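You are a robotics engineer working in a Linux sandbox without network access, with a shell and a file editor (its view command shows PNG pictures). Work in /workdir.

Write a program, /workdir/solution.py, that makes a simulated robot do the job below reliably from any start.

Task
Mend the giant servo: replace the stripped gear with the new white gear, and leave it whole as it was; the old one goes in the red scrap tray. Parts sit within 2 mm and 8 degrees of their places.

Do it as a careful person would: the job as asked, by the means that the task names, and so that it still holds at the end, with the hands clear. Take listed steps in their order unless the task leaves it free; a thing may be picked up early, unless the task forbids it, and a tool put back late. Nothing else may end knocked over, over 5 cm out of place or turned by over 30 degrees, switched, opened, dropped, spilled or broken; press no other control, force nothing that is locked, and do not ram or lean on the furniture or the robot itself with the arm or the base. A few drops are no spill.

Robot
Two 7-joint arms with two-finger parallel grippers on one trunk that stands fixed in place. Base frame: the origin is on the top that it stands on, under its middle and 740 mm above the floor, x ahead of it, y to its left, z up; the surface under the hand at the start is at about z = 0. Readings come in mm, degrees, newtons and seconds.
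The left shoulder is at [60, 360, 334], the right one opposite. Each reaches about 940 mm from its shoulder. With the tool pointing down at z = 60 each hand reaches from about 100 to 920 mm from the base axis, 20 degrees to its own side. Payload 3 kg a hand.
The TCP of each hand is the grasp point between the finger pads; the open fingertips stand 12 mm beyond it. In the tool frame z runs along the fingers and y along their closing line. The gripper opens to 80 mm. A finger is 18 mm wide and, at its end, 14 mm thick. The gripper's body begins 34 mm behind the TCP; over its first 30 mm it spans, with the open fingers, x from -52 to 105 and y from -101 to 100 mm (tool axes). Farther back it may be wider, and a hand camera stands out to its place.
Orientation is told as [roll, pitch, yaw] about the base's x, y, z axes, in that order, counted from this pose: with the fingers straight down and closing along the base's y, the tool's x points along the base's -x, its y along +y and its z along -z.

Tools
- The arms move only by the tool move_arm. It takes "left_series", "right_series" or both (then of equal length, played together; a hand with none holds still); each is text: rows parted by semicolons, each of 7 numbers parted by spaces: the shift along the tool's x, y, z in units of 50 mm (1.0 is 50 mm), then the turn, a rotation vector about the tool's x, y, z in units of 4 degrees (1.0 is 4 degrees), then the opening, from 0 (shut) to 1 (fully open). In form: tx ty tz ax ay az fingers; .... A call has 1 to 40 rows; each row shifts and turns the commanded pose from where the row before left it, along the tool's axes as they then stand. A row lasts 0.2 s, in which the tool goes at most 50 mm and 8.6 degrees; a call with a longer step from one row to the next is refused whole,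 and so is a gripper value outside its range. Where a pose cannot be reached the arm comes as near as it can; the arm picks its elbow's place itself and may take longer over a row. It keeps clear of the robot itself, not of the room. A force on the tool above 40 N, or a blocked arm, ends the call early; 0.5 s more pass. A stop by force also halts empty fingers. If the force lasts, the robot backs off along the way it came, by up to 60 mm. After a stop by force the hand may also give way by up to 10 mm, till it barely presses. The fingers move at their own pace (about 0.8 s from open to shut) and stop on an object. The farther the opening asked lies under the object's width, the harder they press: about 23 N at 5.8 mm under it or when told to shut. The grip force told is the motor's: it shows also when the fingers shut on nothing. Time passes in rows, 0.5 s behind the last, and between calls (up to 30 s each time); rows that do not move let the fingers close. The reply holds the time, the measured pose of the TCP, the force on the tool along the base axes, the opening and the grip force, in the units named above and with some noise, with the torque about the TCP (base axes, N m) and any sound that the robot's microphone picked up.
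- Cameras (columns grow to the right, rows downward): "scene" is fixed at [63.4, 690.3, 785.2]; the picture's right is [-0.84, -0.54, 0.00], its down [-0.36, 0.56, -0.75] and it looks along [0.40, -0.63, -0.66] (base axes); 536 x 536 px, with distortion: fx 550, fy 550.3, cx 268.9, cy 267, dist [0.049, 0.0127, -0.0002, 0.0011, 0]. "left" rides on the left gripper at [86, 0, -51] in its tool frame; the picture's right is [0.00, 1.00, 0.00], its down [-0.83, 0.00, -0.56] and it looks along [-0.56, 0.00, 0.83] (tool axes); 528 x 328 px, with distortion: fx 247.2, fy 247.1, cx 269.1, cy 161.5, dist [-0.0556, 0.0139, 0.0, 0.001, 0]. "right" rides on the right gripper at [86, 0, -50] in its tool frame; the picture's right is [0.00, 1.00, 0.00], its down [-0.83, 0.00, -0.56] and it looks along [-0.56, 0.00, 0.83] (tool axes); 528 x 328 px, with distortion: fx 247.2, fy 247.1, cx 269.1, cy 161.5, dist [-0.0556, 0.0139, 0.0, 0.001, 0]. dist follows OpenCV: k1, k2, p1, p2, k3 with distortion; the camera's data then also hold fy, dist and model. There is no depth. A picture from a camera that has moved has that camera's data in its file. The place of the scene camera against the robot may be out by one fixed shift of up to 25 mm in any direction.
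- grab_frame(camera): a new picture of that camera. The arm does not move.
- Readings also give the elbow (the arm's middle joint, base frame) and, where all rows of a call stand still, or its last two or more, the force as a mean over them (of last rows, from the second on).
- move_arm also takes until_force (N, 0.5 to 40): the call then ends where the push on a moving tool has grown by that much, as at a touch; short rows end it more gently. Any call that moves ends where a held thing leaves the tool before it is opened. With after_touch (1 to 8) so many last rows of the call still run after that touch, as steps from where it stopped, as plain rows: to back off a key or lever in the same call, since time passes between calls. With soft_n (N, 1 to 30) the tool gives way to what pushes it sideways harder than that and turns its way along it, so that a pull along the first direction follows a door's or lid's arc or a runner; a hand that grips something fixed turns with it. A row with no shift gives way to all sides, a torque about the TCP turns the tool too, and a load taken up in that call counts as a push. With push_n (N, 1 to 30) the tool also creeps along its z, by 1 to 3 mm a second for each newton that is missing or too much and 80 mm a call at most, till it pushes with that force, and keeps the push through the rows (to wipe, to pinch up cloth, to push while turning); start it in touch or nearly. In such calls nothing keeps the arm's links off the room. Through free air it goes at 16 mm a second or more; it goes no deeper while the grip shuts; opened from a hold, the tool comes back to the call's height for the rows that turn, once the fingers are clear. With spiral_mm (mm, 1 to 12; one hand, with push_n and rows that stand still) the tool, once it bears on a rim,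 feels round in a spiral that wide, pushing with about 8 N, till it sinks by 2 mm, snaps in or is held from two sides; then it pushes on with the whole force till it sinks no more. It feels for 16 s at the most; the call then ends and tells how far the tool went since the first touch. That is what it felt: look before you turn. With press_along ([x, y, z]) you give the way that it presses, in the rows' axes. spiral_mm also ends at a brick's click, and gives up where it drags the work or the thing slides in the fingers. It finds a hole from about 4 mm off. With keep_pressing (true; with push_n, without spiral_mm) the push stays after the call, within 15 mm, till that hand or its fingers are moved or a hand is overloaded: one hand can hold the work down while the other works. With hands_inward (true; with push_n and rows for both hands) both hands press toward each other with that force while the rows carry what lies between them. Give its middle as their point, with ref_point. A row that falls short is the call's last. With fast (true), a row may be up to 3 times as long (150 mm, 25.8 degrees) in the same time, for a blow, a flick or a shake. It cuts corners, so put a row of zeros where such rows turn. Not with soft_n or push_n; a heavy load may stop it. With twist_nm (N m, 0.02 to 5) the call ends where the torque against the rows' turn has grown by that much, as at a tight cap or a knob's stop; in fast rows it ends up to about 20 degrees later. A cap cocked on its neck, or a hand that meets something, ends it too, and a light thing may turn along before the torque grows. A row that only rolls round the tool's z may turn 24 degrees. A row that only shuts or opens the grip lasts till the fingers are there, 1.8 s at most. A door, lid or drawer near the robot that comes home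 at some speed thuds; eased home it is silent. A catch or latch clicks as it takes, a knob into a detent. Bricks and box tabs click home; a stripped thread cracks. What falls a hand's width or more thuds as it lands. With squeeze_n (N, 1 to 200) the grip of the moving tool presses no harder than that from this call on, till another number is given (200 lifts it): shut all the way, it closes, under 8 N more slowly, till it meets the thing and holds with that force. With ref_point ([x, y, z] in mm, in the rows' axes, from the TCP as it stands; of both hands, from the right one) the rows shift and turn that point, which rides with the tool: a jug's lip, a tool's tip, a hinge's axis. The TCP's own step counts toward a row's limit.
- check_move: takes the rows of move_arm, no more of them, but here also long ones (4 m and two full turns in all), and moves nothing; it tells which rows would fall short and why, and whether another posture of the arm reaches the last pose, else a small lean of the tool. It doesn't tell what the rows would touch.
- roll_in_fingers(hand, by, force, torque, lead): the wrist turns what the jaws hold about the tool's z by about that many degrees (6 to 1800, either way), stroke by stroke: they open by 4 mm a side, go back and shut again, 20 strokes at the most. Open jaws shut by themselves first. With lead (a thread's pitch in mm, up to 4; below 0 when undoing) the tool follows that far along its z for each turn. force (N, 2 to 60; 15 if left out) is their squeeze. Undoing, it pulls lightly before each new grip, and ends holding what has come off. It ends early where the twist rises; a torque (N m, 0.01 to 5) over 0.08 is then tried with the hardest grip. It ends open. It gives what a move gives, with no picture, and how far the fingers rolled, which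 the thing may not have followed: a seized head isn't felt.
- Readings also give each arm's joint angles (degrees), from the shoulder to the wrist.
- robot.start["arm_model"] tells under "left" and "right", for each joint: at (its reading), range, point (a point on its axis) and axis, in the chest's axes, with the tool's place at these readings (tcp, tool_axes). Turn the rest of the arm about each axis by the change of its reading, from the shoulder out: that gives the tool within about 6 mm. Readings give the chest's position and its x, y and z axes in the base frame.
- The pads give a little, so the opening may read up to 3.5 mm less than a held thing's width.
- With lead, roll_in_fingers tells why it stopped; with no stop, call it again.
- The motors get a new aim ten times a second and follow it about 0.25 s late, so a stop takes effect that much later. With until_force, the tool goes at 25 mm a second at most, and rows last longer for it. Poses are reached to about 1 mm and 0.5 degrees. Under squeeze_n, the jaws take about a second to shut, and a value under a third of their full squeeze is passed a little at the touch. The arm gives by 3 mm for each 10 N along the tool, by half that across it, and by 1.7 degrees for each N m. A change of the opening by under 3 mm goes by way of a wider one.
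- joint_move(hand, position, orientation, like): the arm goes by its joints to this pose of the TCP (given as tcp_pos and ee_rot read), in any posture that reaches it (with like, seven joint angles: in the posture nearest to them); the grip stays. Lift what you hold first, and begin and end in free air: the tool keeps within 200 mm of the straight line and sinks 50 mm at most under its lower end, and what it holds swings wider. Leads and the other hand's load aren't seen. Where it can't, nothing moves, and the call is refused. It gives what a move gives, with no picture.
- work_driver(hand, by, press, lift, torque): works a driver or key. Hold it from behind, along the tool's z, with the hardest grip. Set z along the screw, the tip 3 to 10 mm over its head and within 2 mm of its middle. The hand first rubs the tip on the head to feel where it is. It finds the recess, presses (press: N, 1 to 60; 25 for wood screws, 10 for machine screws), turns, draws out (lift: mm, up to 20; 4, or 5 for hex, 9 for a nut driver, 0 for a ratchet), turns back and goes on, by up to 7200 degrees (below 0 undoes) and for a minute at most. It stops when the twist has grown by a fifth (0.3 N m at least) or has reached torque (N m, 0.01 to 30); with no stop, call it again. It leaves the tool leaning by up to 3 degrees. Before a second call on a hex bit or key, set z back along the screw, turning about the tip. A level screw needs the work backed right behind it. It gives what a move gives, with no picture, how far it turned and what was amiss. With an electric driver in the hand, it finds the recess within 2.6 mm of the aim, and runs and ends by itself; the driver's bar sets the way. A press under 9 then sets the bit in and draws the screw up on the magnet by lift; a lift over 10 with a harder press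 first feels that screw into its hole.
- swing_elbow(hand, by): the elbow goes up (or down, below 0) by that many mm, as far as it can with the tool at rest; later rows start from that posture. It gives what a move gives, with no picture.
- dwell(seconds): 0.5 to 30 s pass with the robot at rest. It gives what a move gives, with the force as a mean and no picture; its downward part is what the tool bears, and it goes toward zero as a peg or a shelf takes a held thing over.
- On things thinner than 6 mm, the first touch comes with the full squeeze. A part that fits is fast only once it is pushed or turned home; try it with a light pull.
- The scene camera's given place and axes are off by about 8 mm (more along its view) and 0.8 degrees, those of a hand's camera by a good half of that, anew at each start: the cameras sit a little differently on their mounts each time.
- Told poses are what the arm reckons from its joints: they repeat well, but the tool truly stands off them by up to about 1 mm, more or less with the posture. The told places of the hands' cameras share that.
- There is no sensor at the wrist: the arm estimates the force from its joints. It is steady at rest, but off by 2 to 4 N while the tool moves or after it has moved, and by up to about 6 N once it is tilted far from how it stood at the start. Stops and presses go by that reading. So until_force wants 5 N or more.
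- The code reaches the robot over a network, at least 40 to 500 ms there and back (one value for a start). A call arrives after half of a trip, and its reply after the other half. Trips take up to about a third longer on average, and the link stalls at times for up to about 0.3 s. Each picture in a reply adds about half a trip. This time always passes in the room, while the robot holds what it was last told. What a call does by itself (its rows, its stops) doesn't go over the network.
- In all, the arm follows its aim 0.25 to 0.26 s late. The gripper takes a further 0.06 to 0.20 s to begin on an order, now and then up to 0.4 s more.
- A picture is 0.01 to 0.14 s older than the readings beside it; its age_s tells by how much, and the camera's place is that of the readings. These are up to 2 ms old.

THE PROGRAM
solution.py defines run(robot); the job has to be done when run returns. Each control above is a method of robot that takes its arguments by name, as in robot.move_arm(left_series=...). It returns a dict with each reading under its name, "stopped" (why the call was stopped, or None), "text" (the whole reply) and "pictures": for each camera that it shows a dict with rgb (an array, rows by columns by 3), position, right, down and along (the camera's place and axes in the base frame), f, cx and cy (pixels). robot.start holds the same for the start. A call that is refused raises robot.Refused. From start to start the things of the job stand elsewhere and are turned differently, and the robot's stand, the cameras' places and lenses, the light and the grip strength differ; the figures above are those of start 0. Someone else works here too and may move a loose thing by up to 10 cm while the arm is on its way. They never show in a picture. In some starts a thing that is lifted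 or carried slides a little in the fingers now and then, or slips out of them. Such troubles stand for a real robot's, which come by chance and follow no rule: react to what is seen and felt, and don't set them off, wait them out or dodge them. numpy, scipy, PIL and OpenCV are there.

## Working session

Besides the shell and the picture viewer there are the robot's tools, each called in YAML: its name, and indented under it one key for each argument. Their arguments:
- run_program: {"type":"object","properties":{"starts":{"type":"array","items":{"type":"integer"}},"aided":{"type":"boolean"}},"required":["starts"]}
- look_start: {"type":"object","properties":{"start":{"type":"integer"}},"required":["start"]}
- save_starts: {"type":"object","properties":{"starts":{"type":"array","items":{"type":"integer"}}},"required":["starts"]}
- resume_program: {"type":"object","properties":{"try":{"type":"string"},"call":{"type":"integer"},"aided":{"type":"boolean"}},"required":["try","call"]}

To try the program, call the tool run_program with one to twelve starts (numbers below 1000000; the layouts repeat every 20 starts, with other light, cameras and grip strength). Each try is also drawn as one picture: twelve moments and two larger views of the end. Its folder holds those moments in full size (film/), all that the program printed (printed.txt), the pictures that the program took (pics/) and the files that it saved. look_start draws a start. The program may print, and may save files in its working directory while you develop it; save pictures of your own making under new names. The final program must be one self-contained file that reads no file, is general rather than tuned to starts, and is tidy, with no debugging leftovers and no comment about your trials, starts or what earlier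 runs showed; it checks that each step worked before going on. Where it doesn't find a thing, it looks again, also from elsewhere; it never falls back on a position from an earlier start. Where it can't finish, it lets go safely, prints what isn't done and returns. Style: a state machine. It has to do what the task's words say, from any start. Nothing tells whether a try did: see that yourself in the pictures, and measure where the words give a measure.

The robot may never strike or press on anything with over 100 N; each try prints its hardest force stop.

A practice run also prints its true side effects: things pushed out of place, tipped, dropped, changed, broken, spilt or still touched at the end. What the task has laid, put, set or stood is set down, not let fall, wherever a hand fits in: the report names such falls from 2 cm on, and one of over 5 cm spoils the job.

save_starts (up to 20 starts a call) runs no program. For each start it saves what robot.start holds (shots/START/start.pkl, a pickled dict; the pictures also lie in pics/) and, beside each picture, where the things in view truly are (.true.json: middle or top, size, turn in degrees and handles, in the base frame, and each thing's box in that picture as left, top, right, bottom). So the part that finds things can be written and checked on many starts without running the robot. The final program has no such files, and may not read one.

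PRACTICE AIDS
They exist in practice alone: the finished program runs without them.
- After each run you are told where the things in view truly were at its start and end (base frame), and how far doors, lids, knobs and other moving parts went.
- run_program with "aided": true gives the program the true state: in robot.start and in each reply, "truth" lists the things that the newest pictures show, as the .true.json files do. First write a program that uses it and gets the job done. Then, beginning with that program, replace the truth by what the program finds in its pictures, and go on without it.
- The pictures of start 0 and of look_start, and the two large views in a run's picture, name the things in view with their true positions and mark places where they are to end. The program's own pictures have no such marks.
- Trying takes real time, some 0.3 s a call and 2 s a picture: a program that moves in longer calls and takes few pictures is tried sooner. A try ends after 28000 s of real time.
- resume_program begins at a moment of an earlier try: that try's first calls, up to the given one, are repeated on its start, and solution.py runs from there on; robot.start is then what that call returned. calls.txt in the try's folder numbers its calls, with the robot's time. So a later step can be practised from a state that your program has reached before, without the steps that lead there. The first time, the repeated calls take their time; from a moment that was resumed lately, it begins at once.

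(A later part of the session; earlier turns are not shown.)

View /tmp/m.png

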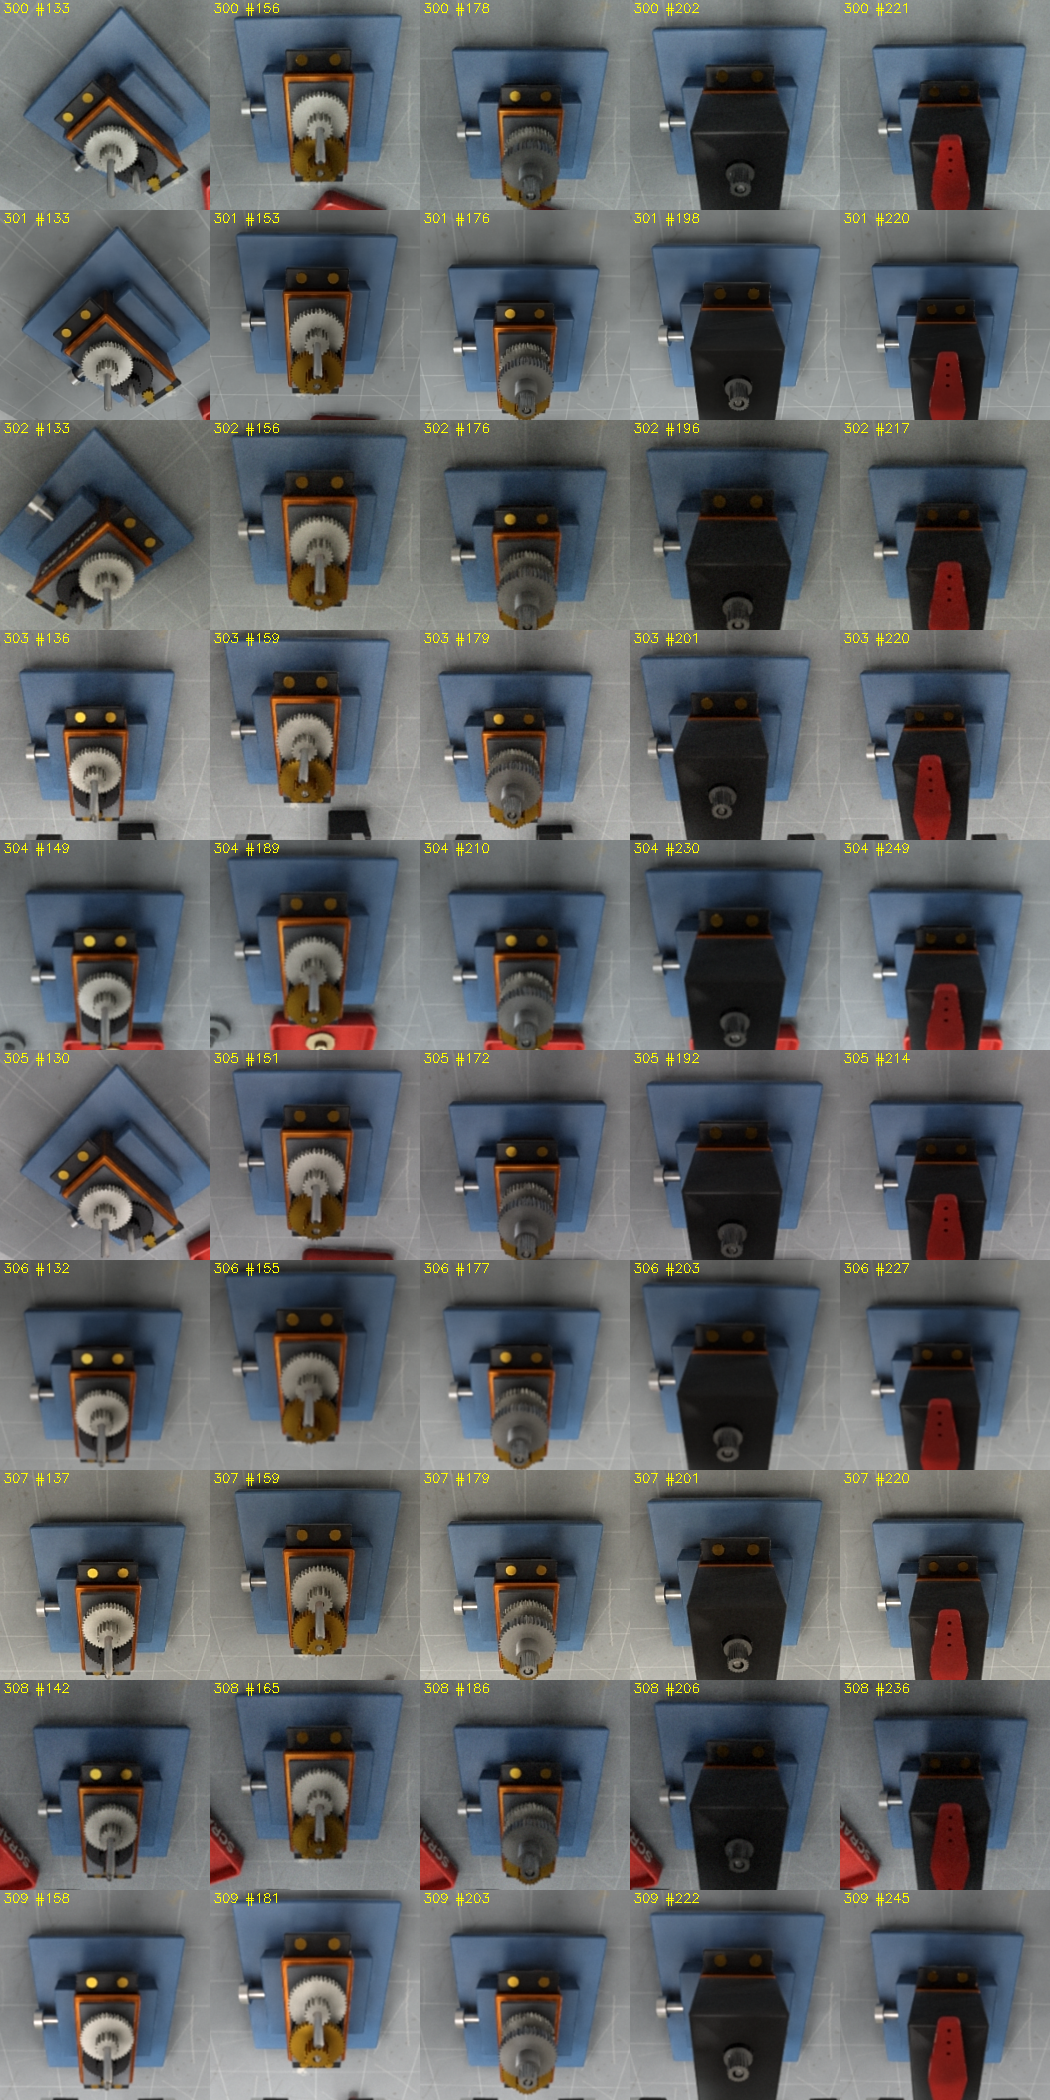

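```bash
cd /workdir && sed -n 1,70p runs/041_start309/calls.txt | awk '{printf "%s:%s:%s  ", $1,$2,$4} END {print ""}'; ls runs/041_start309/pics | head -150 | tr '\n' ' '; cat dev/strip.py
```

```text
1:1.6:move_arm  2:3.2:move_arm  3:7.5:move_arm  4:10.8:move_arm  5:10.9:grab_frame  6:14.2:move_arm  7:14.3:grab_frame  8:17.3:move_arm  9:17.4:grab_frame  10:21.1:move_arm  11:21.2:grab_frame  12:25.6:move_arm  13:25.7:grab_frame  14:27.7:check_move  15:29.8:move_arm  16:29.9:grab_frame  17:32.3:move_arm  18:33.7:move_arm  19:35.1:move_arm  20:35.3:grab_frame  21:35.7:check_move  22:38.3:move_arm  23:38.5:grab_frame  24:41.8:move_arm  25:43.2:move_arm  26:44.4:move_arm  27:44.6:grab_frame  28:44.9:check_move  29:47.3:move_arm  30:47.5:grab_frame  31:51.0:move_arm  32:52.5:move_arm  33:55.0:move_arm  34:56.9:move_arm  35:57.0:check_move  36:58.5:move_arm  37:58.7:grab_frame  38:70.3:check_move  39:73.0:move_arm  40:73.1:grab_frame  41:73.3:check_move  42:75.9:move_arm  43:76.1:grab_frame  44:76.3:check_move  45:79.0:move_arm  46:79.1:grab_frame  47:87.2:check_move  48:87.3:check_move  49:90.0:move_arm  50:90.2:grab_frame  51:91.9:move_arm  52:92.1:grab_frame  53:95.5:move_arm  54:97.2:move_arm  55:99.8:move_arm  56:99.9:grab_frame  57:100.3:check_move  58:102.9:move_arm  59:103.0:grab_frame  60:107.1:move_arm  61:108.6:move_arm  62:109.8:move_arm  63:110.0:grab_frame  64:110.3:check_move  65:113.0:move_arm  66:113.1:grab_frame  67:115.7:move_arm  68:117.3:move_arm  69:119.2:move_arm  70:119.3:grab_frame  
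000_left.json 000_left.png 000_right.json 000_right.png 000_scene.json 000_scene.png 006_left.json 006_left.png 009_left.json 009_left.png 011_left.json 011_left.png 014_left.json 014_left.png 016_left.json 016_left.png 020_left.json 020_left.png 025_left.json 025_left.png 028_left.json 028_left.png 033_left.json 033_left.png 037_left.json 037_left.png 046_left.json 046_left.png 050_left.json 050_left.png 054_left.json 054_left.png 057_left.json 057_left.png 062_left.json 062_left.png 064_left.json 064_left.png 069_left.json 069_left.png 073_left.json 073_left.png 078_left.json 078_left.png 081_left.json 081_left.png 086_left.json 086_left.png 090_left.json 090_left.png 095_left.json 095_left.png 098_left.json 098_left.png 103_left.json 103_left.png 106_left.json 106_left.png 111_left.json 111_left.png 114_left.json 114_left.png 120_left.json 120_left.png 124_left.json 124_left.png 126_left.json 126_left.png 130_left.json 130_left.png 135_left.json 135_left.png 138_left.json 138_left.png 141_left.json 141_left.png 148_left.json 148_left.png 151_left.json 151_left.png 158_left.json 158_left.png 163_left.json 163_left.png 165_left.json 165_left.png 169_left.json 169_left.png 173_left.json 173_left.png 181_left.json 181_left.png 185_left.json 185_left.png 187_left.json 187_left.png 191_left.json 191_left.png 195_left.json 195_left.png 203_left.json 203_left.png 207_left.json 207_left.png 209_left.json 209_left.png 213_left.json 213_left.png 217_left.json 217_left.png 222_left.json 222_left.png 226_left.json 226_left.png 229_left.json 229_left.png 236_left.json 236_left.png 239_left.json 239_left.png 245_left.json 245_left.png 248_left.json 248_left.png 250_left.json 250_left.png # strip.py run from to cols scale : the program's own pictures in that range
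import sys,glob,os,cv2,numpy as np
args=sys.argv[3:]; cols,sc=int(sys.argv[1]),float(sys.argv[2]); ims=[]
for run,a,b in zip(args[::3],args[1::3],args[2::3]):
    for f in sorted(glob.glob('/workdir/runs/%s/pics/*_left.png'%run)):
        n=int(os.path.basename(f).split('_')[0])
        if int(a)<=n<=int(b):
            im=cv2.resize(cv2.imread(f),None,fx=sc,fy=sc,interpolation=cv2.INTER_AREA)
            cv2.putText(im,'%s #%d'%(run[-3:],n),(3,12),0,0.42,(0,255,255),1); ims.append(im)
while len(ims)%cols: ims.append(ims[0]*0)
cv2.imwrite('/tmp/m.png',np.vstack([np.hstack(ims[k:k+cols]) for k in range(0,len(ims),cols)]))
```

View /workdir/runs/041_start309/film.png

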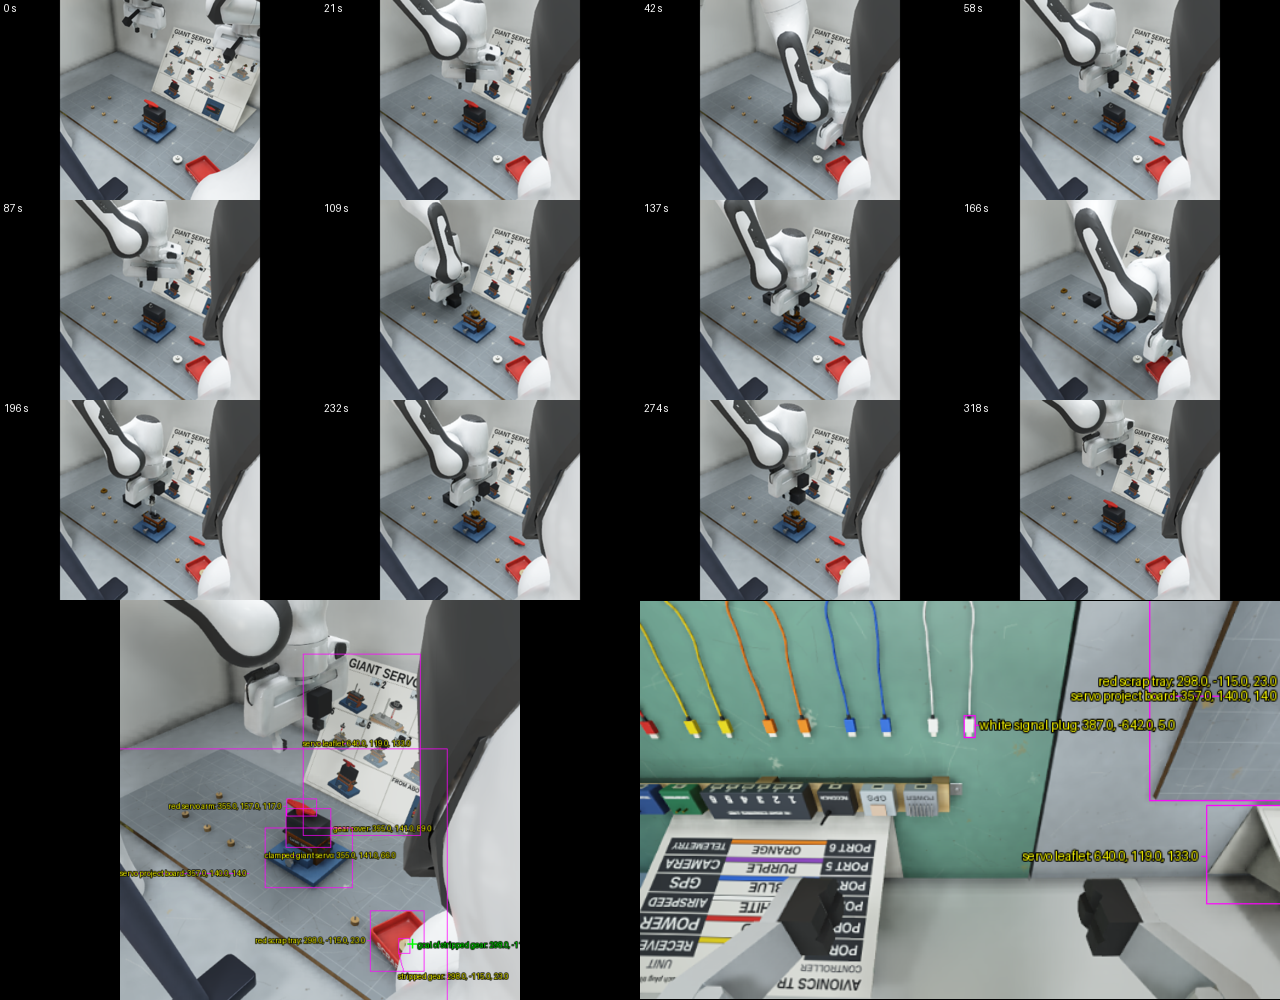

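```bash
cd /workdir && ls src && wc -l src/* && cat src/*job*.py
```

```text
00_header.py
10_geometry.py
20_models.py
30_vision.py
40_motion.py
50_job.py
   19 src/00_header.py
  203 src/10_geometry.py
  240 src/20_models.py
  227 src/30_vision.py
  199 src/40_motion.py
  717 src/50_job.py
 1605 total
# ---------------------------------------------------------------- what stands where

class Bench:
    """What is known of the things on the board, and the ways to learn more of them from a picture."""

    def __init__(self):
        self.board = None
        self.servo = Thing("servo", SERVO)
        self.tray = Thing("scrap tray", TRAY)
        self.parts = self.stripped, self.white, _, _, self.cover, self.arm = servo_parts()
        self.stack = [part for part in self.parts if part is not self.white]
        self.mount = Pose()

    def others(self, *left_out):
        return [(thing.model, thing.pose) for thing in (self.servo, self.tray, *self.parts)
                if thing.pose is not None and thing not in left_out]

    def terrain(self, *left_out):
        return Terrain(self.board.p, [(BOARD, self.board)] + self.others(*left_out))

    def seat_of(self, part):
        return self.servo.pose * part.seat

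    def is_in_tray(self, part):
        x, y, z = self.tray.pose.inv()(part.pose(part.model.centre))
        return abs(x) < 32 and abs(y) < 42 and z < TRAY.height

    def move_servo(self, pose):
        self.servo.pose = pose
        for part in self.stack:
            part.lies_at(self.seat_of(part), SEATED)

    def find_shut_servo(self, view, places, yaws):
        """Search the picture for the servo at these places and turns; returns whether it was found."""
        guesses = [(about_z(yaw), places) for yaw in yaws]
        pose, agreement = best_match(view, SHUT_SERVO, guesses, (5, 5, 0.01, 0.01, 0.01, 6), [])
        if agreement > SEEN:
            self.servo.pose = pose
        return agreement > SEEN

    def calibrate(self, views, from_all_sides):
        """Fit the camera's seat on its mount together with the shut servo; returns the poorest agreement.

        Views from one side tell an error along the line of sight; a level one takes views from all sides.
        """
        def arrange(x):
            mount, servo = self.mount.nudged(x[:6]), self.servo.pose.nudged([x[6], x[7], 0, 0, 0, x[8]])
            arm = servo * self.arm.seat.nudged([x[9], x[10], 0, 0, 0, x[11]])
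            sights = [(view.mounted(mount), SHUT_SERVO, servo, [(ARM, arm)] * from_all_sides) for view in views]
            return sights + [(view, ARM, arm, []) for view in views] * from_all_sides

        def fitted(guess):
            x = guess + fit_edges(lambda y: arrange(guess + y), (4, 4, 4, 0.6, 0.6, 0.6, 4, 4, 3, 0.3, 0.3, 4), WIDE)
            return min(view.agreement(*rest) for view, *rest in arrange(x)), x

        if from_all_sides:
            shifts = lattice(-7, 7, -7, 7, 0, 7)
            guesses = [np.r_[shift @ views[1].told.R, 0, 0, 0, shift[:2], 0, 0, 0, 0] for shift in shifts]
        else:
            guesses = [np.r_[0, 0, depth, np.zeros(9)] for depth in (-12, -6, 0, 6, 12)]
        agreement, x = best_first(map(fitted, guesses))[0]
        self.mount = self.mount.nudged(x[:6])
        self.arm.seat = self.arm.seat.nudged([0, 0, 0, 0, 0, x[11]])
        self.move_servo(self.servo.pose.nudged([x[6], x[7], 0, 0, 0, x[8]]))
        return agreement

    def find_arm(self, view):
        """The arm tells which end of the servo is which; returns whether it was seen."""
        matches = []
        for servo in (self.servo.pose, self.servo.pose * Pose(R=about_z(180))):
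            places = (servo * self.arm.seat)(lattice(-2, 2, -2, 2, 0, 2))
            guesses = [(servo.R @ about_z(yaw), places) for yaw in range(-90, 90, 6)]
            matches.append((*best_match(view, ARM, guesses, LYING, []), servo))
        pose, agreement, servo = max(matches, key=itemgetter(1))
        if agreement > SEEN:
            self.arm.seat = Pose(self.arm.seat.p, about_z(pose.yaw - servo.yaw))
            self.move_servo(servo)
        return agreement > SEEN

    def track_servo(self, view):
        """Follow the servo, which slides when it is pushed; returns whether it was seen."""
        for reaches in (FINE, WIDE):
            pose, agreement = refine([view], SERVO, self.servo.pose, PUSHED, self.others(self.servo), reaches)
            if agreement > SEEN:
                self.move_servo(pose)
                return True
        return False

    def enough(self, thing):
        """The agreement that confirms a thing; a gear on its shaft lies in the hand's shadow and shows faintly."""
        on_shaft = thing.is_round and norm(thing.pose.p[:2] - self.seat_of(thing).p[:2]) < 3
        return SHADED if on_shaft else SEEN

    def sight(self, thing, view):
        """Improve the thing's pose with one more picture; returns whether it shows the thing there."""
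        others = self.others(thing)
        reaches = WIDE if thing.doubt is ASKEW and len(thing.views) == 1 else COARSE
        pose, _ = refine(thing.views[-3:] + [view], thing.model, thing.pose, thing.doubt, others, reaches)
        level_doubt = np.multiply(thing.doubt, (1, 1, 0.01, 0.01, 0.01, 1))
        pose, agreement = refine([view], thing.model, pose, level_doubt, others)
        if agreement < self.enough(thing):
            return False
        thing.pose = pose
        thing.views.append(view)
        return True

    def is_seated(self, part, view, slack=1.2):
        """Whether the picture shows the part in its seat, and more clearly so than anywhere higher up."""
        seat, others = self.seat_of(part), self.others(part)
        (pose, agreement), *higher = [refine([view], part.model, seat.raised(height), ON_SHAFT, others)
                                      for height in (0, 4, 8, 12)]
        rivals = [rival for other, rival in higher if norm(other.p - pose.p) > 2]
        return (agreement > max([self.enough(part), *rivals]) and norm(pose.p - seat.p) < slack and pose.tilt < 3
                and (part.is_round or abs(wrap(pose.yaw - seat.yaw)) < 4))

    def parking_spots(self, part):
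        """Free spots on the board, handy and well within reach, each with its cost."""
        spots = self.board(lattice(-140, 100, -400, 400, 0, 20))
        from_servo = np.linalg.norm(spots[:, :2] - self.servo.pose.p[:2], axis=1)
        room = self.terrain(part).room(spots) - part.model.radius
        costs = (from_servo / 120 + np.maximum(0, 180 - from_servo) / 25 + np.maximum(0, 110 - spare_reach(spots)) / 12
                 + np.maximum(0, 40 - room) / 8 + np.maximum(0, spots[:, 0] - self.board.p[0] - 40) / 30)
        return [(costs[k], spots[k]) for k in np.argsort(costs) if room[k] > 10][:25]

    def guesses(self, thing, rotations, middle, span):
        """The poses in which the thing might rest around the middle: on the board, on the servo or on its shaft."""
        places = lattice(-span, span, -span, span, 0, 2.5) + middle
        terrain = self.terrain(thing, *(part for part in self.parts if part not in self.stack))
        places[:, 2] = np.min([terrain.height(places + step) for step in lattice(-3, 3, -3, 3, 0, 6)], axis=0)
        on_servo = np.linalg.norm(places[:, :2] - self.servo.pose.p[:2], axis=1) < 60
        places = places[(places[:, 2] < BOARD_TOP + 25) | on_servo & isinstance(thing, Part)]
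        guesses = [(rotation, places - thing.model.foot(rotation)) for rotation in rotations]
        if isinstance(thing, Part):
            heights = np.arange(0, thing.entry - thing.seat.p[2] + 2, 1.5)
            shaft = self.seat_of(thing)(np.vstack([lattice(-2, 2, -2, 2, z, 2) for z in heights]))
            guesses += [(rotation, shaft) for rotation in rotations if rotation[2, 2] > 0.99]
        return guesses

    def find(self, thing, view, middle, span):
        """Search the picture for the thing, upright around the middle; returns whether it was found."""
        heading, others = (thing.pose or self.board).yaw, self.others(thing)
        rotations = [about_z(heading + yaw) for yaw in ([0] if thing.is_round else range(-90, 90, 8))]
        pose, agreement = best_match(view, thing.model, self.guesses(thing, rotations, middle, span), LYING, others)
        if agreement < FOUND:
            return False
        flipped = pose * Pose(R=about_z(180))
        if view.agreement(thing.model, flipped, others) > agreement + 0.03:
            pose = flipped
        thing.lies_at(pose, ASKEW if isinstance(thing, Part) else LYING)
        thing.views.append(view)
        if thing is self.servo:
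            self.move_servo(pose)
        return True

    def is_taken(self, place, part):
        """Whether another loose part is known to lie there."""
        loose = [other for other in self.parts if other not in (part, *self.stack) and other.pose is not None]
        return any(norm(other.pose.p[:2] - place[:2]) < 12 for other in loose)

    def hints(self, part, view, middle, span):
        """Up to two places where the picture has something like the part, any way up."""
        model, others = part.model, self.others(part)
        rotations = [rotation for rest in part.rests for rotation in part.attitudes(rest)]
        guesses, places = self.guesses(part, rotations, middle, span), []
        for pose, agreement in best_matches(view, model, guesses, ASKEW, others, 36):
            place = pose(model.centre)
            if agreement > HINTED and view.share_shown(model, pose, others) > 0.5 and not self.is_taken(place, part):
                places += [place] if all(norm(place - other) > 35 for other in places) else []
        return places[:2]

    def identify(self, part, views, middle):
        """Work out how the part lies near the middle; returns whether the views show it there."""
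        pose, agreement = match_any_way_up(views, part, middle, self.others(part))
        if agreement < FOUND or self.is_taken(pose.p, part):
            return False
        part.lies_at(pose.levelled(), LYING)
        return True

    def watch(self, view, things):
        """Notice which of the loose things in plain view are no longer where they were."""
        for thing in things:
            others = self.others(thing)
            if norm(thing.pose.p - view.camera.p) < 280 and view.share_shown(thing.model, thing.pose, others) > 0.8:
                if refine([view], thing.model, thing.pose, LYING, others)[1] < SEEN:
                    self.find(thing, view, thing.pose.p, 120)


# ---------------------------------------------------------------- the job

class State(Enum):
    FIND_SERVO = auto()
    CALIBRATE = auto()
    SURVEY = auto()
    CHOOSE_STEP = auto()
    SEARCH = auto()
    APPROACH = auto()
    GRASP = auto()
    LIFT = auto()
    TIP = auto()
    PARK = auto()
    SCRAP = auto()
    SEAT = auto()
    PRESS = auto()
    CHECK = auto()
    INSPECT = auto()
    RECOVER = auto()
    GIVE_UP = auto()
    DONE = auto()


class Mender:
    """The state machine: each state is the method of its name and returns the state that follows."""

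    PATIENCE = 70  # states that one step may take
    REST = (300, -650, 400)
    LOOKOUTS = (((390, 330, 390), -90), ((390, 0, 390), -90), ((480, 150, 390), -180), ((390, -150, 390), -230))
    # Shifts (across and along the servo) and turns that are tried in order when a part does not go home.
    SEAT_OFFSETS = ((0, 0, 0), (0, 0, 0), (0, 1.2, 0), (0, -1.2, 0), (1.2, 0, 0), (-1.2, 0, 0),
                    (0, 0, 1.5), (0, 0, -1.5), (0, 2.4, 0), (0, -2.4, 0))

    def __init__(self, robot):
        self.hand, self.idle_hand = Hand(robot, "left"), Hand(robot, "right")
        self.eye = self.hand.pose.inv() * View(robot.start["pictures"]["left"], self.hand.pose, 0).told
        self.troubles = (Setback, robot.Refused)
        self.bench = Bench()
        self.part = None
        self.grip = Grip(Pose(), 80, 0, False)
        self.hold = None
        self.destination = None
        self.placed_by = None
        self.pressed = False
        self.scrapped = False
        self.to_come_off = {self.bench.stripped}
        self.inspections = 0
        self.effort = 0

    def run(self):
        state = State.FIND_SERVO
        while state is not State.DONE:
            self.effort += 1
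            if self.effort > self.PATIENCE:
                state = State.GIVE_UP
            try:
                state = getattr(self, state.name.lower())()
            except self.troubles as trouble:
                print(f"{state.name}: {trouble}")
                state = State.RECOVER

    # ---- seeing and moving

    @property
    def work_yaw(self):
        """The tool's yaw at which the fingers close across the servo and the wrist is farthest from its limits."""
        return wrap(self.bench.servo.pose.yaw + 20, 180) - 110

    def viewpoint(self, target, distance, yaw):
        rotation = pointing(yaw)
        return uncramped(Pose(target - rotation @ self.eye([0, 0, distance]), rotation))

    def look(self):
        bench = self.bench
        view = self.hand.look().mounted(bench.mount)
        if self.hold is not None:
            self.check_hold(view)
        loose = [part for part in bench.parts if part not in (*bench.stack, self.part, bench.stripped)]
        bench.watch(view, [thing for thing in (bench.tray, *loose) if thing.pose is not None])
        return view

    def look_at_servo(self):
        view = self.look()
        if not self.bench.track_servo(view):
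            self.seek(self.bench.servo, self.bench.servo.pose.p)
            raise Setback("the servo was not where it had been")
        return view

    def way_to(self, goal, terrain=None, opening=None):
        points = [finger_points(self.hand.opening), finger_points(opening or self.hand.opening)]
        if self.hold is None:
            return route(self.hand.pose, goal, terrain or self.bench.terrain(), np.vstack(points), 15)
        points = np.vstack([*points, self.hold(self.part.outside)])
        return route(self.hand.pose, goal, terrain or self.bench.terrain(self.part), points, self.part.headroom)

    def travel(self, goal, opening=None):
        self.hand.follow(self.way_to(goal, opening=opening), opening=opening)

    def try_travel(self, goal, opening=None):
        """Go to a viewpoint if it is clear of everything and within reach."""
        points = np.vstack([body_points(goal), goal(finger_points(opening or self.hand.opening))])
        clear = self.bench.terrain().overlap(points, 12) <= -6
        if not (clear and self.hand.can_follow(self.way_to(goal, opening=opening))):
            return False
        self.travel(goal, opening)
        return True

    def mind_posture(self):
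        """Straighten the arm in the free air over the servo before its elbow can stray."""
        if self.hand.drift > (35 if self.hold is None else 70):
            self.travel(uncramped(Pose(self.bench.servo.pose([0, 0, 230]), pointing(self.work_yaw))))
            self.hand.straighten()

    def tightness(self, tool, terrain):
        """0 where the open hand has room to spare at this pose, 1 where it just fits, None where it does not."""
< truncated lines 316-422 >
...()
            comebacks = [Pose(spot + [0, 0, 22], pointing(tool.yaw, lean)) for lean in leans]
            cost += 4 * sum(self.tightness(comeback, terrain) is None for comeback in comebacks)
            options.append((spot_cost + cost + self.awkwardness(tool), tool))
        tool = self.best_tool_pose(options, terrain)
        if tool is None:
            raise Setback(f"there is no room to put the {part.name} down")
        self.travel(tool.raised(part.headroom + 12))
        self.look()
        if bench.terrain(part).room((tool * self.hold).p) < part.model.radius + 5:
            raise Setback("something has come into the way")

    # ---- the states

    def find_servo(self):
        for hand in (self.idle_hand, self.hand):
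            hand.follow([hand.pose.at_height(max(hand.pose.p[2], self.REST[2]))])
        self.idle_hand.follow([Pose(self.REST, self.idle_hand.pose.R)])
        for position, yaw in self.LOOKOUTS:
            start, goal = self.hand.pose, Pose(position, pointing(yaw))
            self.hand.follow([blend(start, goal, 0.5), goal], opening=80)
            view = self.hand.look().mounted(self.bench.mount)
            if self.bench.find_shut_servo(view, lattice(150, 650, -500, 500, BOARD_TOP, 5), range(-90, 90, 10)):
                self.bench.servo.views = [view]
                return State.CALIBRATE
        raise Setback("the servo is nowhere to be seen")

    def calibrate(self):
        bench = self.bench
        views, rough = bench.servo.views, bench.servo.pose
        for yaw in (0, 55, -55):
            self.hand.follow([self.viewpoint(bench.servo.pose([0, 0, 85]), 175, self.work_yaw + yaw)], opening=80)
            views.append(self.hand.look().mounted(bench.mount))
            if yaw == 0:
                places = rough(lattice(-20, 20, -20, 20, 0, 2))
                bench.find_shut_servo(views[-1], places, rough.yaw + np.arange(-6, 7, 3))
                bench.calibrate(views, False)
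                if not bench.find_arm(views[-1].mounted(bench.mount)):
                    raise Setback("this is not the shut servo")
        if bench.calibrate(views, True) < SEEN:
            raise Setback("the pictures of the servo do not agree")
        bench.board = bench.servo.pose
        return State.SURVEY

    def survey(self):
        bench = self.bench
        middle = bench.board([0, -150, 0])
        self.travel(self.viewpoint(middle, 260, self.work_yaw))
        view = self.look()
        for thing in (bench.tray, bench.white):
            if thing.pose is None and not bench.find(thing, view, middle, 200):
                self.seek(thing, middle)
        return State.CHOOSE_STEP

    def choose_step(self):
        bench = self.bench
        self.effort = 0
        self.to_come_off &= set(bench.stack)
        missing = [part for part in bench.parts if part is not bench.stripped and part not in bench.stack]
        if self.to_come_off or not self.scrapped:
            self.part = bench.stack[-1] if self.to_come_off else bench.stripped
            self.destination = State.SCRAP if self.part is bench.stripped else State.PARK
        elif missing:
            self.part, self.destination = missing[0], State.SEAT
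        else:
            self.part, self.destination = bench.stripped, State.INSPECT
            return State.INSPECT
        return State.APPROACH

    def search(self):
        self.seek_part()
        return State.APPROACH

    def grip_cost(self, grip):
        part = self.part
        cost = self.awkwardness(part.pose * grip.pose)
        if grip.for_tipping and self.destination is not State.SCRAP:
            return cost + min(part.unrest(pointing(0, lean) @ grip.pose.R.T) for lean in TIPPING_LEANS)
        if self.destination is State.SEAT and not part.is_round:
            return cost + self.awkwardness(self.bench.seat_of(part) * grip.pose)
        return cost

    def choose_grip(self):
        part, terrain = self.part, self.bench.terrain(self.part)
        for grips in filter(None, part.grips()):
            self.grip = grips[0]
            tool = self.best_tool_pose([(self.grip_cost(grip), part.pose * grip.pose) for grip in grips], terrain)
            if tool is not None:
                self.grip = self.grip._replace(pose=part.pose.inv() * tool)
                return
        self.effort += 15
        raise Setback(f"there is no room to grip the {part.name}")

    def ready_pose(self):
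        """The grip's pose raised so that the fingertips are just over the part, or over the shafts."""
        part, servo = self.part, self.bench.servo.pose
        tool = part.pose * self.grip.pose
        top = part.model.highest(part.pose)
        if norm(part.pose.p[:2] - servo.p[:2]) < 40:
            top = max(top, servo.p[2] + TALL_TIP)
        return tool.raised(top + 8 - tool(finger_points(self.grip.opening))[:, 2].min())

    def approach(self):
        part, bench = self.part, self.bench
        if part is bench.stripped and bench.is_in_tray(part) and (self.placed_by is State.SCRAP or self.effort > 30):
            self.scrapped = True
            return State.CHOOSE_STEP
        self.mind_posture()
        self.choose_grip()
        if part in bench.stack:
            self.travel(self.ready_pose(), self.grip.opening)
            if bench.sight(part, self.look_at_servo()):
                return State.GRASP
            bench.stack.remove(part)
            return State.SEARCH
        ready = self.ready_pose()
        overhead = uncramped(Pose(ready.p + [0, 0, 45] - 45 * ready.R[:, 0] * [1, 1, 0], pointing(ready.yaw)))
        sides = [self.viewpoint(part.pose.p, 160, ready.yaw + yaw) for yaw in (-60, 60)]
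        for choices in ([overhead, ready.raised(45)], sides)[:2 if part.doubt is ASKEW else 1]:
            if any(self.try_travel(goal, self.grip.opening) for goal in choices) and not bench.sight(part, self.look()):
                return State.SEARCH
        if part.doubt is ASKEW:
            part.pose, part.doubt = part.pose.levelled(), LYING
            self.choose_grip()
        self.travel(self.ready_pose(), self.grip.opening)
        return State.GRASP if bench.sight(part, self.look()) else State.SEARCH

    def grasp(self):
        part, hand = self.part, self.hand
        tool = part.pose * self.grip.pose
        hand.settle(tool.at_height(hand.pose.p[2]), 1.2)
        if hand.feel_down(tool, (10, 4), (0, 2)) > 2:
            raise Setback(f"the fingers met something above the {part.name}")
        hand.settle(tool, 0.8)
        hand.set_fingers(0)
        if not self.holding():
            raise Setback(f"the fingers missed the {part.name}")
        self.hold, self.placed_by = hand.pose.inv() * part.pose, None
        self.hold.p[1] -= self.hold(part.model.centre)[1]
        if part in self.bench.stack:
            self.bench.stack.remove(part)
        return State.LIFT

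    def lift(self):
        self.hand.follow(self.way_to(self.hand.pose.raised(5))[:1], 10)
        self.look()
        return State.TIP if self.grip.for_tipping and self.destination is not State.SCRAP else self.destination

    def tip(self):
        """Turn a toppled part toward upright as far as the hand can lean, and set it down on its next face."""
        leans = sorted(TIPPING_LEANS, key=lambda lean: self.part.unrest(pointing(0, lean) @ self.hold.R))[:3]
        rotations = [pointing(yaw, lean) @ self.hold.R for yaw, lean in product(range(-180, 180, 30), leans)]
        self.carry_to_free_spot([(self.part.unrest(rotation), rotation) for rotation in rotations], leans=(-30, 38))
        self.lower_onto(BOARD_TOP)
        self.let_go(State.TIP)
        return State.SEARCH

    def park(self):
        heading = self.bench.seat_of(self.part).yaw
        self.carry_to_free_spot([(abs(yaw) / 30, about_z(heading + yaw)) for yaw in (0, 45, -45, 90, -90)])
        self.lower_onto(BOARD_TOP)
        return self.let_go(State.PARK)

    def place_in_tray(self):
        tray = self.bench.tray
        options = []
        for spot in lattice(-14, 14, -24, 24, TRAY_FLOOR, 14):
            for yaw in range(-180, 180, 20):
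                rotation = about_z(yaw) @ self.part.pose.levelled().R
                level = Pose(tray.pose(spot) - self.part.model.foot(rotation), rotation) * self.hold.inv()
                for lean in (0, 10, -10):
                    tool = level.nudged([0, 0, 0.26 * abs(lean), *(lean * level.R[:, 1])], tray.pose(spot))
                    options.append((norm(spot[:2]) / 10 + self.awkwardness(tool), tool))
        tool = self.best_tool_pose(options, self.bench.terrain(self.part))
        if tool is None:
            raise Setback("there is no room for the hand in the tray")
        return tool

    def scrap(self):
        tray = self.bench.tray
        tray.views = []
        tool = self.place_in_tray()
        in_tray = tray.pose.inv() * tool
        for height in (90, TRAY.height + 4):
            self.travel((tray.pose * in_tray).raised(height))
            if not self.bench.sight(tray, self.look()):
                self.seek(tray, tray.pose.p)
                raise Setback("the tray has been moved")
        if norm((tray.pose * in_tray).p[:2] - self.hand.pose.p[:2]) > 4:
            raise Setback("the tray has been moved")
        self.lower_onto(tray.pose.p[2] + TRAY_FLOOR)
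        return self.let_go(State.SCRAP)

    def seat(self):
        part, bench, hand = self.part, self.bench, self.hand
        seat = bench.seat_of(part)
        options = []
        for spin in range(-180, 180, 15) if part.is_round else (0,):
            tool = seat * Pose(R=about_z(spin)) * self.hold.inv()
            options.append((self.awkwardness(tool) + (6 if spin else 0), tool))
        tool = self.best_tool_pose(options, bench.terrain(part))
        if tool is None:
            return State.PARK
        spin = Pose(R=seat.R.T @ (tool * self.hold).R)
        shaft = np.array([0, TALL_SHAFT - part.seat.p[1], 0])
        depth = part.entry - part.seat.p[2]
        hand.heard_snap = False
        self.travel(tool.raised(TALL_TIP - part.seat.p[2] + part.headroom))
        for across, along, twist in self.SEAT_OFFSETS:
            self.look_at_servo()
            offset = Pose([across, along, 0]).nudged([0, 0, 0, 0, 0, twist], shaft)
            tool = bench.seat_of(part) * offset * spin * self.hold.inv()
            hand.settle(tool.raised(TALL_TIP - part.seat.p[2] + 4), 0.5)
            left = hand.feel_down(tool, (depth + 2, 3), (depth - 4, 1), (min(6, depth - 4), 2.5), (-3, 1))
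            if not self.holding():
                raise Setback(f"the {part.name} has left the fingers")
            if part.is_round and left < 1.3:
                return self.let_go(State.SEAT)
            if not part.is_round and left < 2.3:
                return self.let_go(State.SEAT, sink=1.5)  # the least upward tug would undo the catch
            print(f"the {part.name} stops {left:.1f} mm above its seat")
            hand.follow([tool.raised(TALL_TIP - part.seat.p[2] + 6)], 8)
        self.effort += 15
        return State.PARK

    def press(self):
        """Push the cover or the arm home with the shut fingertips."""
        part = self.part
        tool = Pose(self.bench.seat_of(part)([0, -4, part.model.height + FINGER_LENGTH]), pointing(self.work_yaw))
        self.pressed = True
        self.hand.follow([tool.raised(20)], 15, opening=0)
        self.hand.feel_down(tool, (5, 3), (-4, 1))
        self.hand.press_home()
        return State.CHECK

    def check(self):
        part, bench = self.part, self.bench
        self.hand.follow(self.way_to(self.hand.pose.raised(5))[:1], 20, self.grip.opening)
        if self.placed_by is State.SEAT:
            loose = not (part.is_round or self.hand.heard_snap)
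            to_press = loose and not self.pressed
            if not bench.is_seated(part, self.look_at_servo(), 2.5 if to_press else 1.2):
                raise Setback(f"the {part.name} does not sit right")
            if to_press:
                return State.PRESS
            if loose and self.effort < self.PATIENCE / 3:
                raise Setback(f"the {part.name} was not heard to snap home")
            bench.stack.append(part)
            bench.move_servo(bench.servo.pose)
        else:
            view = self.look()
            if not (bench.sight(part, view) or bench.find(part, view, part.pose.p, 15)):
                raise Setback(f"the {part.name} does not lie where it was put")
        part.views = []
        if self.placed_by is not self.destination:
            return State.APPROACH
        if part is bench.stripped:
            self.scrapped = bench.is_in_tray(part)
        return State.CHOOSE_STEP

    def inspect(self):
        bench = self.bench
        view = self.seek(bench.tray, bench.tray.pose.p)
        if not bench.find(bench.stripped, view, bench.tray.pose.p, 50):
            self.seek_part()
        self.scrapped = bench.is_in_tray(bench.stripped)
        self.travel(self.viewpoint(bench.servo.pose([0, 0, 85]), 175, self.work_yaw), 80)
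        view = self.look_at_servo()
        self.to_come_off = {part for part in (bench.cover, bench.arm) if not bench.is_seated(part, view)}
        if self.to_come_off or not self.scrapped:
            self.inspections += 1
            return State.CHOOSE_STEP if self.inspections < 3 else State.GIVE_UP
        self.hand.follow([self.hand.pose.raised(80)])
        print("the servo is mended")
        return State.DONE

    def recover(self):
        hand, bench = self.hand, self.bench
        if self.part is None:
            return State.FIND_SERVO if bench.board is None else State.SURVEY
        if self.hold is not None and self.holding():
            return State.LIFT
        self.hold = None
        hand.set_fingers(max(hand.opening, self.grip.opening))
        if self.destination is State.INSPECT:
            return State.INSPECT
        return State.APPROACH if self.part in bench.stack else State.SEARCH

    def give_up(self):
        hand, bench = self.hand, self.bench
        if self.hold is not None and self.holding():
            put_down = self.tip if self.grip.for_tipping else self.park
            with suppress(*self.troubles):
                put_down()
        with suppress(*self.troubles):
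            if self.hold is not None and self.holding():
                hand.feel_down(hand.aim.at_height(BOARD_TOP + FINGER_LENGTH), (0, 1.5))
                hand.set_fingers(self.grip.opening)
            hand.follow([hand.pose.at_height(max(hand.pose.p[2], 250))], 20)
        if not self.scrapped:
            print("not done: the stripped gear is not in the scrap tray")
        for part in bench.parts:
            if part is not bench.stripped and (part not in bench.stack or part in self.to_come_off):
                print(f"not done: the {part.name} is not in its place")
        return State.DONE


def run(robot):
    Mender(robot).run()
```

```bash
cd /workdir && python3 dev/strip.py 3 0.9 041_start309 28 73; cat src/40_motion.py
```

```text
# ---------------------------------------------------------------- room to move

SHOULDER = np.array([60.0, 360.0])


class Terrain:
    """The height of the highest thing over each square millimetre around the board."""

    SIZE = (1300, 900)

    def __init__(self, middle, things):
        self.origin = middle[:2] - np.array(self.SIZE[::-1]) / 2
        self.heights = np.zeros(self.SIZE, np.float32)
        self.grown = {0: self.heights}
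        bodies = [pose(solid.corners) for model, pose in things for solid in model.solids]
        for corners in sorted(bodies, key=lambda body: body[:, 2].max()):
            outline = cv2.convexHull(np.round(corners[:, :2] - self.origin).astype(np.int32))
            cv2.fillConvexPoly(self.heights, outline, float(corners[:, 2].max()))

    def read(self, layer, points):
        cells = np.clip(np.round(points[..., :2] - self.origin).astype(int), 0, np.array(self.SIZE[::-1]) - 1)
        return layer[cells[..., 1], cells[..., 0]]

    def height(self, points, margin=0):
        """The greatest height within the margin of each point."""
        if margin not in self.grown:
            shape = cv2.MORPH_ELLIPSE if margin < 8 else cv2.MORPH_RECT
            self.grown[margin] = cv2.dilate(self.heights, cv2.getStructuringElement(shape, (2 * margin + 1,) * 2))
        return self.read(self.grown[margin], points)

    def overlap(self, points, margin):
        """How far the points would have to rise to clear everything within the margin."""
        return float((self.height(points, margin) - points[:, 2]).max())

    def room(self, points):
        """Each point's distance from the nearest place that is not bare board."""
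        bare = (np.abs(self.heights - BOARD_TOP) < 0.5).astype(np.uint8)
        return self.read(cv2.distanceTransform(bare, cv2.DIST_L2, 3), points)


def wrist_yaw(pose):
    """The tool's yaw, counted within the range that the left wrist can sweep."""
    return wrap(pose.yaw + 110) - 110


def spare_reach(points):
    """How far inside the left hand's range on the board each point lies."""
    own, other = (np.linalg.norm(points[:, :2] - SHOULDER * (1, side), axis=1) for side in (1, -1))
    return np.min([790 - own, own - 240, other - 205, points[:, 0] - 150], axis=0)


def uncramped(tool):
    """The pose, shifted away from the shoulder if the elbow would else swing out toward the wall beside the bench."""
    away = tool(WRIST)[:2] - SHOULDER
    return Pose(tool.p + np.r_[away * max(0.0, 295 / norm(away) - 1), 0], tool.R)


def body_points(tool):
    """The underside of the hand and of the forearm, which keeps to the shoulder's side of the wrist."""
    forearm = tool(FOREARM_POINTS)
    nearer = np.linalg.norm(forearm[:, :2] - SHOULDER, axis=1) < norm(tool(WRIST)[:2] - SHOULDER) + 90
    return np.vstack([tool(BODY_POINTS), forearm[nearer]])


def blend(start, goal, share):
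    yaws = [wrist_yaw(pose) for pose in (start, goal)]
    leans = [turn_vector(about_z(-yaw) @ pose.R @ DOWN) for yaw, pose in zip(yaws, (start, goal))]
    p, yaw, lean = (a + share * (b - a) for a, b in ((start.p, goal.p), yaws, leans))
    return Pose(p, about_z(yaw) @ turn(lean) @ DOWN)


def route(start, goal, terrain, points, headroom):
    """Poses from start to goal that keep the body and the points, given in the tool's frame, clear of the terrain."""
    swing = max(abs(wrist_yaw(goal) - wrist_yaw(start)), norm(turn_vector(start.R.T @ goal.R)))
    count = math.ceil(max(norm(goal.p[:2] - start.p[:2]) / 16, swing / 3.9, 1))
    way = [start, *(uncramped(blend(start, goal, k / count)) for k in range(1, count)), goal]
    needed = [pose.p[2] + headroom + terrain.overlap(np.vstack([body_points(pose), pose(points)]), 12) for pose in way]
    needed = np.minimum(np.maximum.accumulate(needed), np.maximum.accumulate(needed[::-1])[::-1])
    kept = sorted({*range(0, count, 2), count})
    return [way[k].at_height(max(way[k].p[2], *needed[max(k - 2, 0):k + 3])) for k in kept] + [goal]


# ---------------------------------------------------------------- the arms

class Setback(Exception):
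    """A step went wrong in a way that a fresh look and another try may put right."""


class Hand:
    """One arm: turns wanted poses into rows, which count from its `aim`, and keeps its newest readings."""

    TOUCH = 7.0

    def __init__(self, robot, side):
        self.robot, self.side = robot, side
        self.heard_snap = False
        self.read(robot.start)
        self.aim, self.wanted_opening = self.pose, self.opening

    def read(self, reply):
        rotation = Rotation.from_euler("xyz", reply[self.side + "_ee_rot"], degrees=True).as_matrix()
        self.pose = Pose(reply[self.side + "_tcp_pos"], rotation @ DOWN)
        self.opening = reply[self.side + "_opening"]
        self.drift = abs(reply[self.side + "_joint angles"][2])
        sounds = "".join(line for line in reply["text"].splitlines() if line.startswith("heard"))
        if "snap" in sounds or "pop" in sounds:
            self.heard_snap = sounds.rfind("snap") > sounds.rfind("pop")

    def row(self, shift=(0, 0, 0), rotation=(0, 0, 0)):
        numbers = [*np.divide(shift, 50), *np.divide(rotation, 4), min(1.0, self.wanted_opening / 80)]
        return " ".join(f"{number:.5f}" for number in numbers)

    def rows(self, legs, swing=8.0):
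        """Rows for straight legs from the present pose on; a leg is its end pose and its stride per row."""
        rows, here = [], self.aim
        for goal, stride in legs:
            step = here.inv() * goal
            rotation = turn_vector(step.R)
            count = math.ceil(max(norm(step.p) / stride, norm(rotation) / swing) - 1e-6)
            rows += [self.row(turn(-rotation * k / count) @ step.p / count, rotation / count) for k in range(count)]
            here = goal
        return rows

    def play(self, rows, goal, **options):
        """Run rows that lead to the goal; returns whether they were stopped early."""
        stopped = ""
        while rows and not stopped:
            reply = self.robot.move_arm(**{self.side + "_series": ";".join(rows[:40])}, **options)
            self.read(reply)
            rows, stopped = rows[40:], reply["stopped"] or ""
        miss = np.r_[self.pose.p - goal.p, turn_vector(self.pose.R @ goal.R.T)]
        self.aim = self.pose if stopped or np.abs(miss).max() > 1.5 else goal.nudged(0.35 * miss)
        if "blocked" in stopped:
            raise Setback("the arm is blocked")
        return bool(stopped)

    def can_follow(self, poses):
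        """Whether the arm reaches the poses, of which a long list is thinned out."""
        chosen = np.unique(np.linspace(0, len(poses) - 1, 30).round().astype(int))
        rows = self.rows([(poses[k], 1000) for k in chosen], 180) or [self.row()]
        return "every row is in reach" in self.robot.check_move(**{self.side + "_series": ";".join(rows)})["text"]

    def follow(self, poses, stride=40, opening=None):
        """Move through the poses; a new opening is taken up after the first of them."""
        legs = [(pose, stride) for pose in poses]
        rows = self.rows(legs[:1])
        if opening is not None:
            self.wanted_opening = opening
        if self.play(rows + self.rows(legs)[len(rows):] + [self.row()], poses[-1]):
            raise Setback("a move was stopped")
        if norm(self.pose.p - poses[-1].p) > 8:
            raise Setback("a move fell short")

    def settle(self, goal, tolerance):
        """Take out what a move has left of its error."""
        for _ in range(3):
            miss = goal.p - self.pose.p
            if norm(miss * [1, 1, 0.4]) < tolerance and norm(turn_vector(self.pose.R.T @ goal.R)) < 0.7:
                return
            self.follow([goal], 10)

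    def straighten(self):
        """Take the plain posture with the elbow up, from which the arm drifts over many moves."""
        x, y = self.pose.p[:2] - SHOULDER
        bearing, yaw = -math.degrees(math.atan2(y, x)), wrist_yaw(self.pose)
        self.read(self.robot.joint_move(hand=self.side, position=self.pose.p.tolist(), orientation=[0, 0, wrap(yaw)],
                                        like=[bearing, -20, 0, 150, 0, 50, bearing + yaw]))
        self.aim = self.pose

    def feel_down(self, end, *stages):
        """Sink toward the end pose by stages of (height over it, stride); returns the height that is left.

        A touch well above the end is tried again, to tell an obstacle from a passing brush.
        """
        for _ in range(3):
            before = self.pose.p[2]
            legs = [(end.raised(height), stride) for height, stride in stages if end.p[2] + height < before]
            if not legs or not self.play(self.rows(legs), legs[-1][0], until_force=self.TOUCH):
                break
            if before - self.pose.p[2] < 0.7 or self.pose.p[2] < end.p[2] + 1.5:
                break
        return self.pose.p[2] - end.p[2]

    def press_home(self):
        """Push along the fingers, harder each time, until a catch is heard to snap."""
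        for force in (8, 14, 22):
            if not self.heard_snap:
                self.play([self.row()] * 6, self.aim, push_n=force)
                self.aim = self.pose

    def set_fingers(self, opening, sink=0.0):
        self.wanted_opening = opening
        goal = self.aim.raised(-sink)
        self.play(self.rows([(goal, 5)]) + [self.row()] * 3, goal)

    def look(self):
        return View(self.robot.grab_frame(camera=self.side)["pictures"][self.side], self.pose, self.opening)
```

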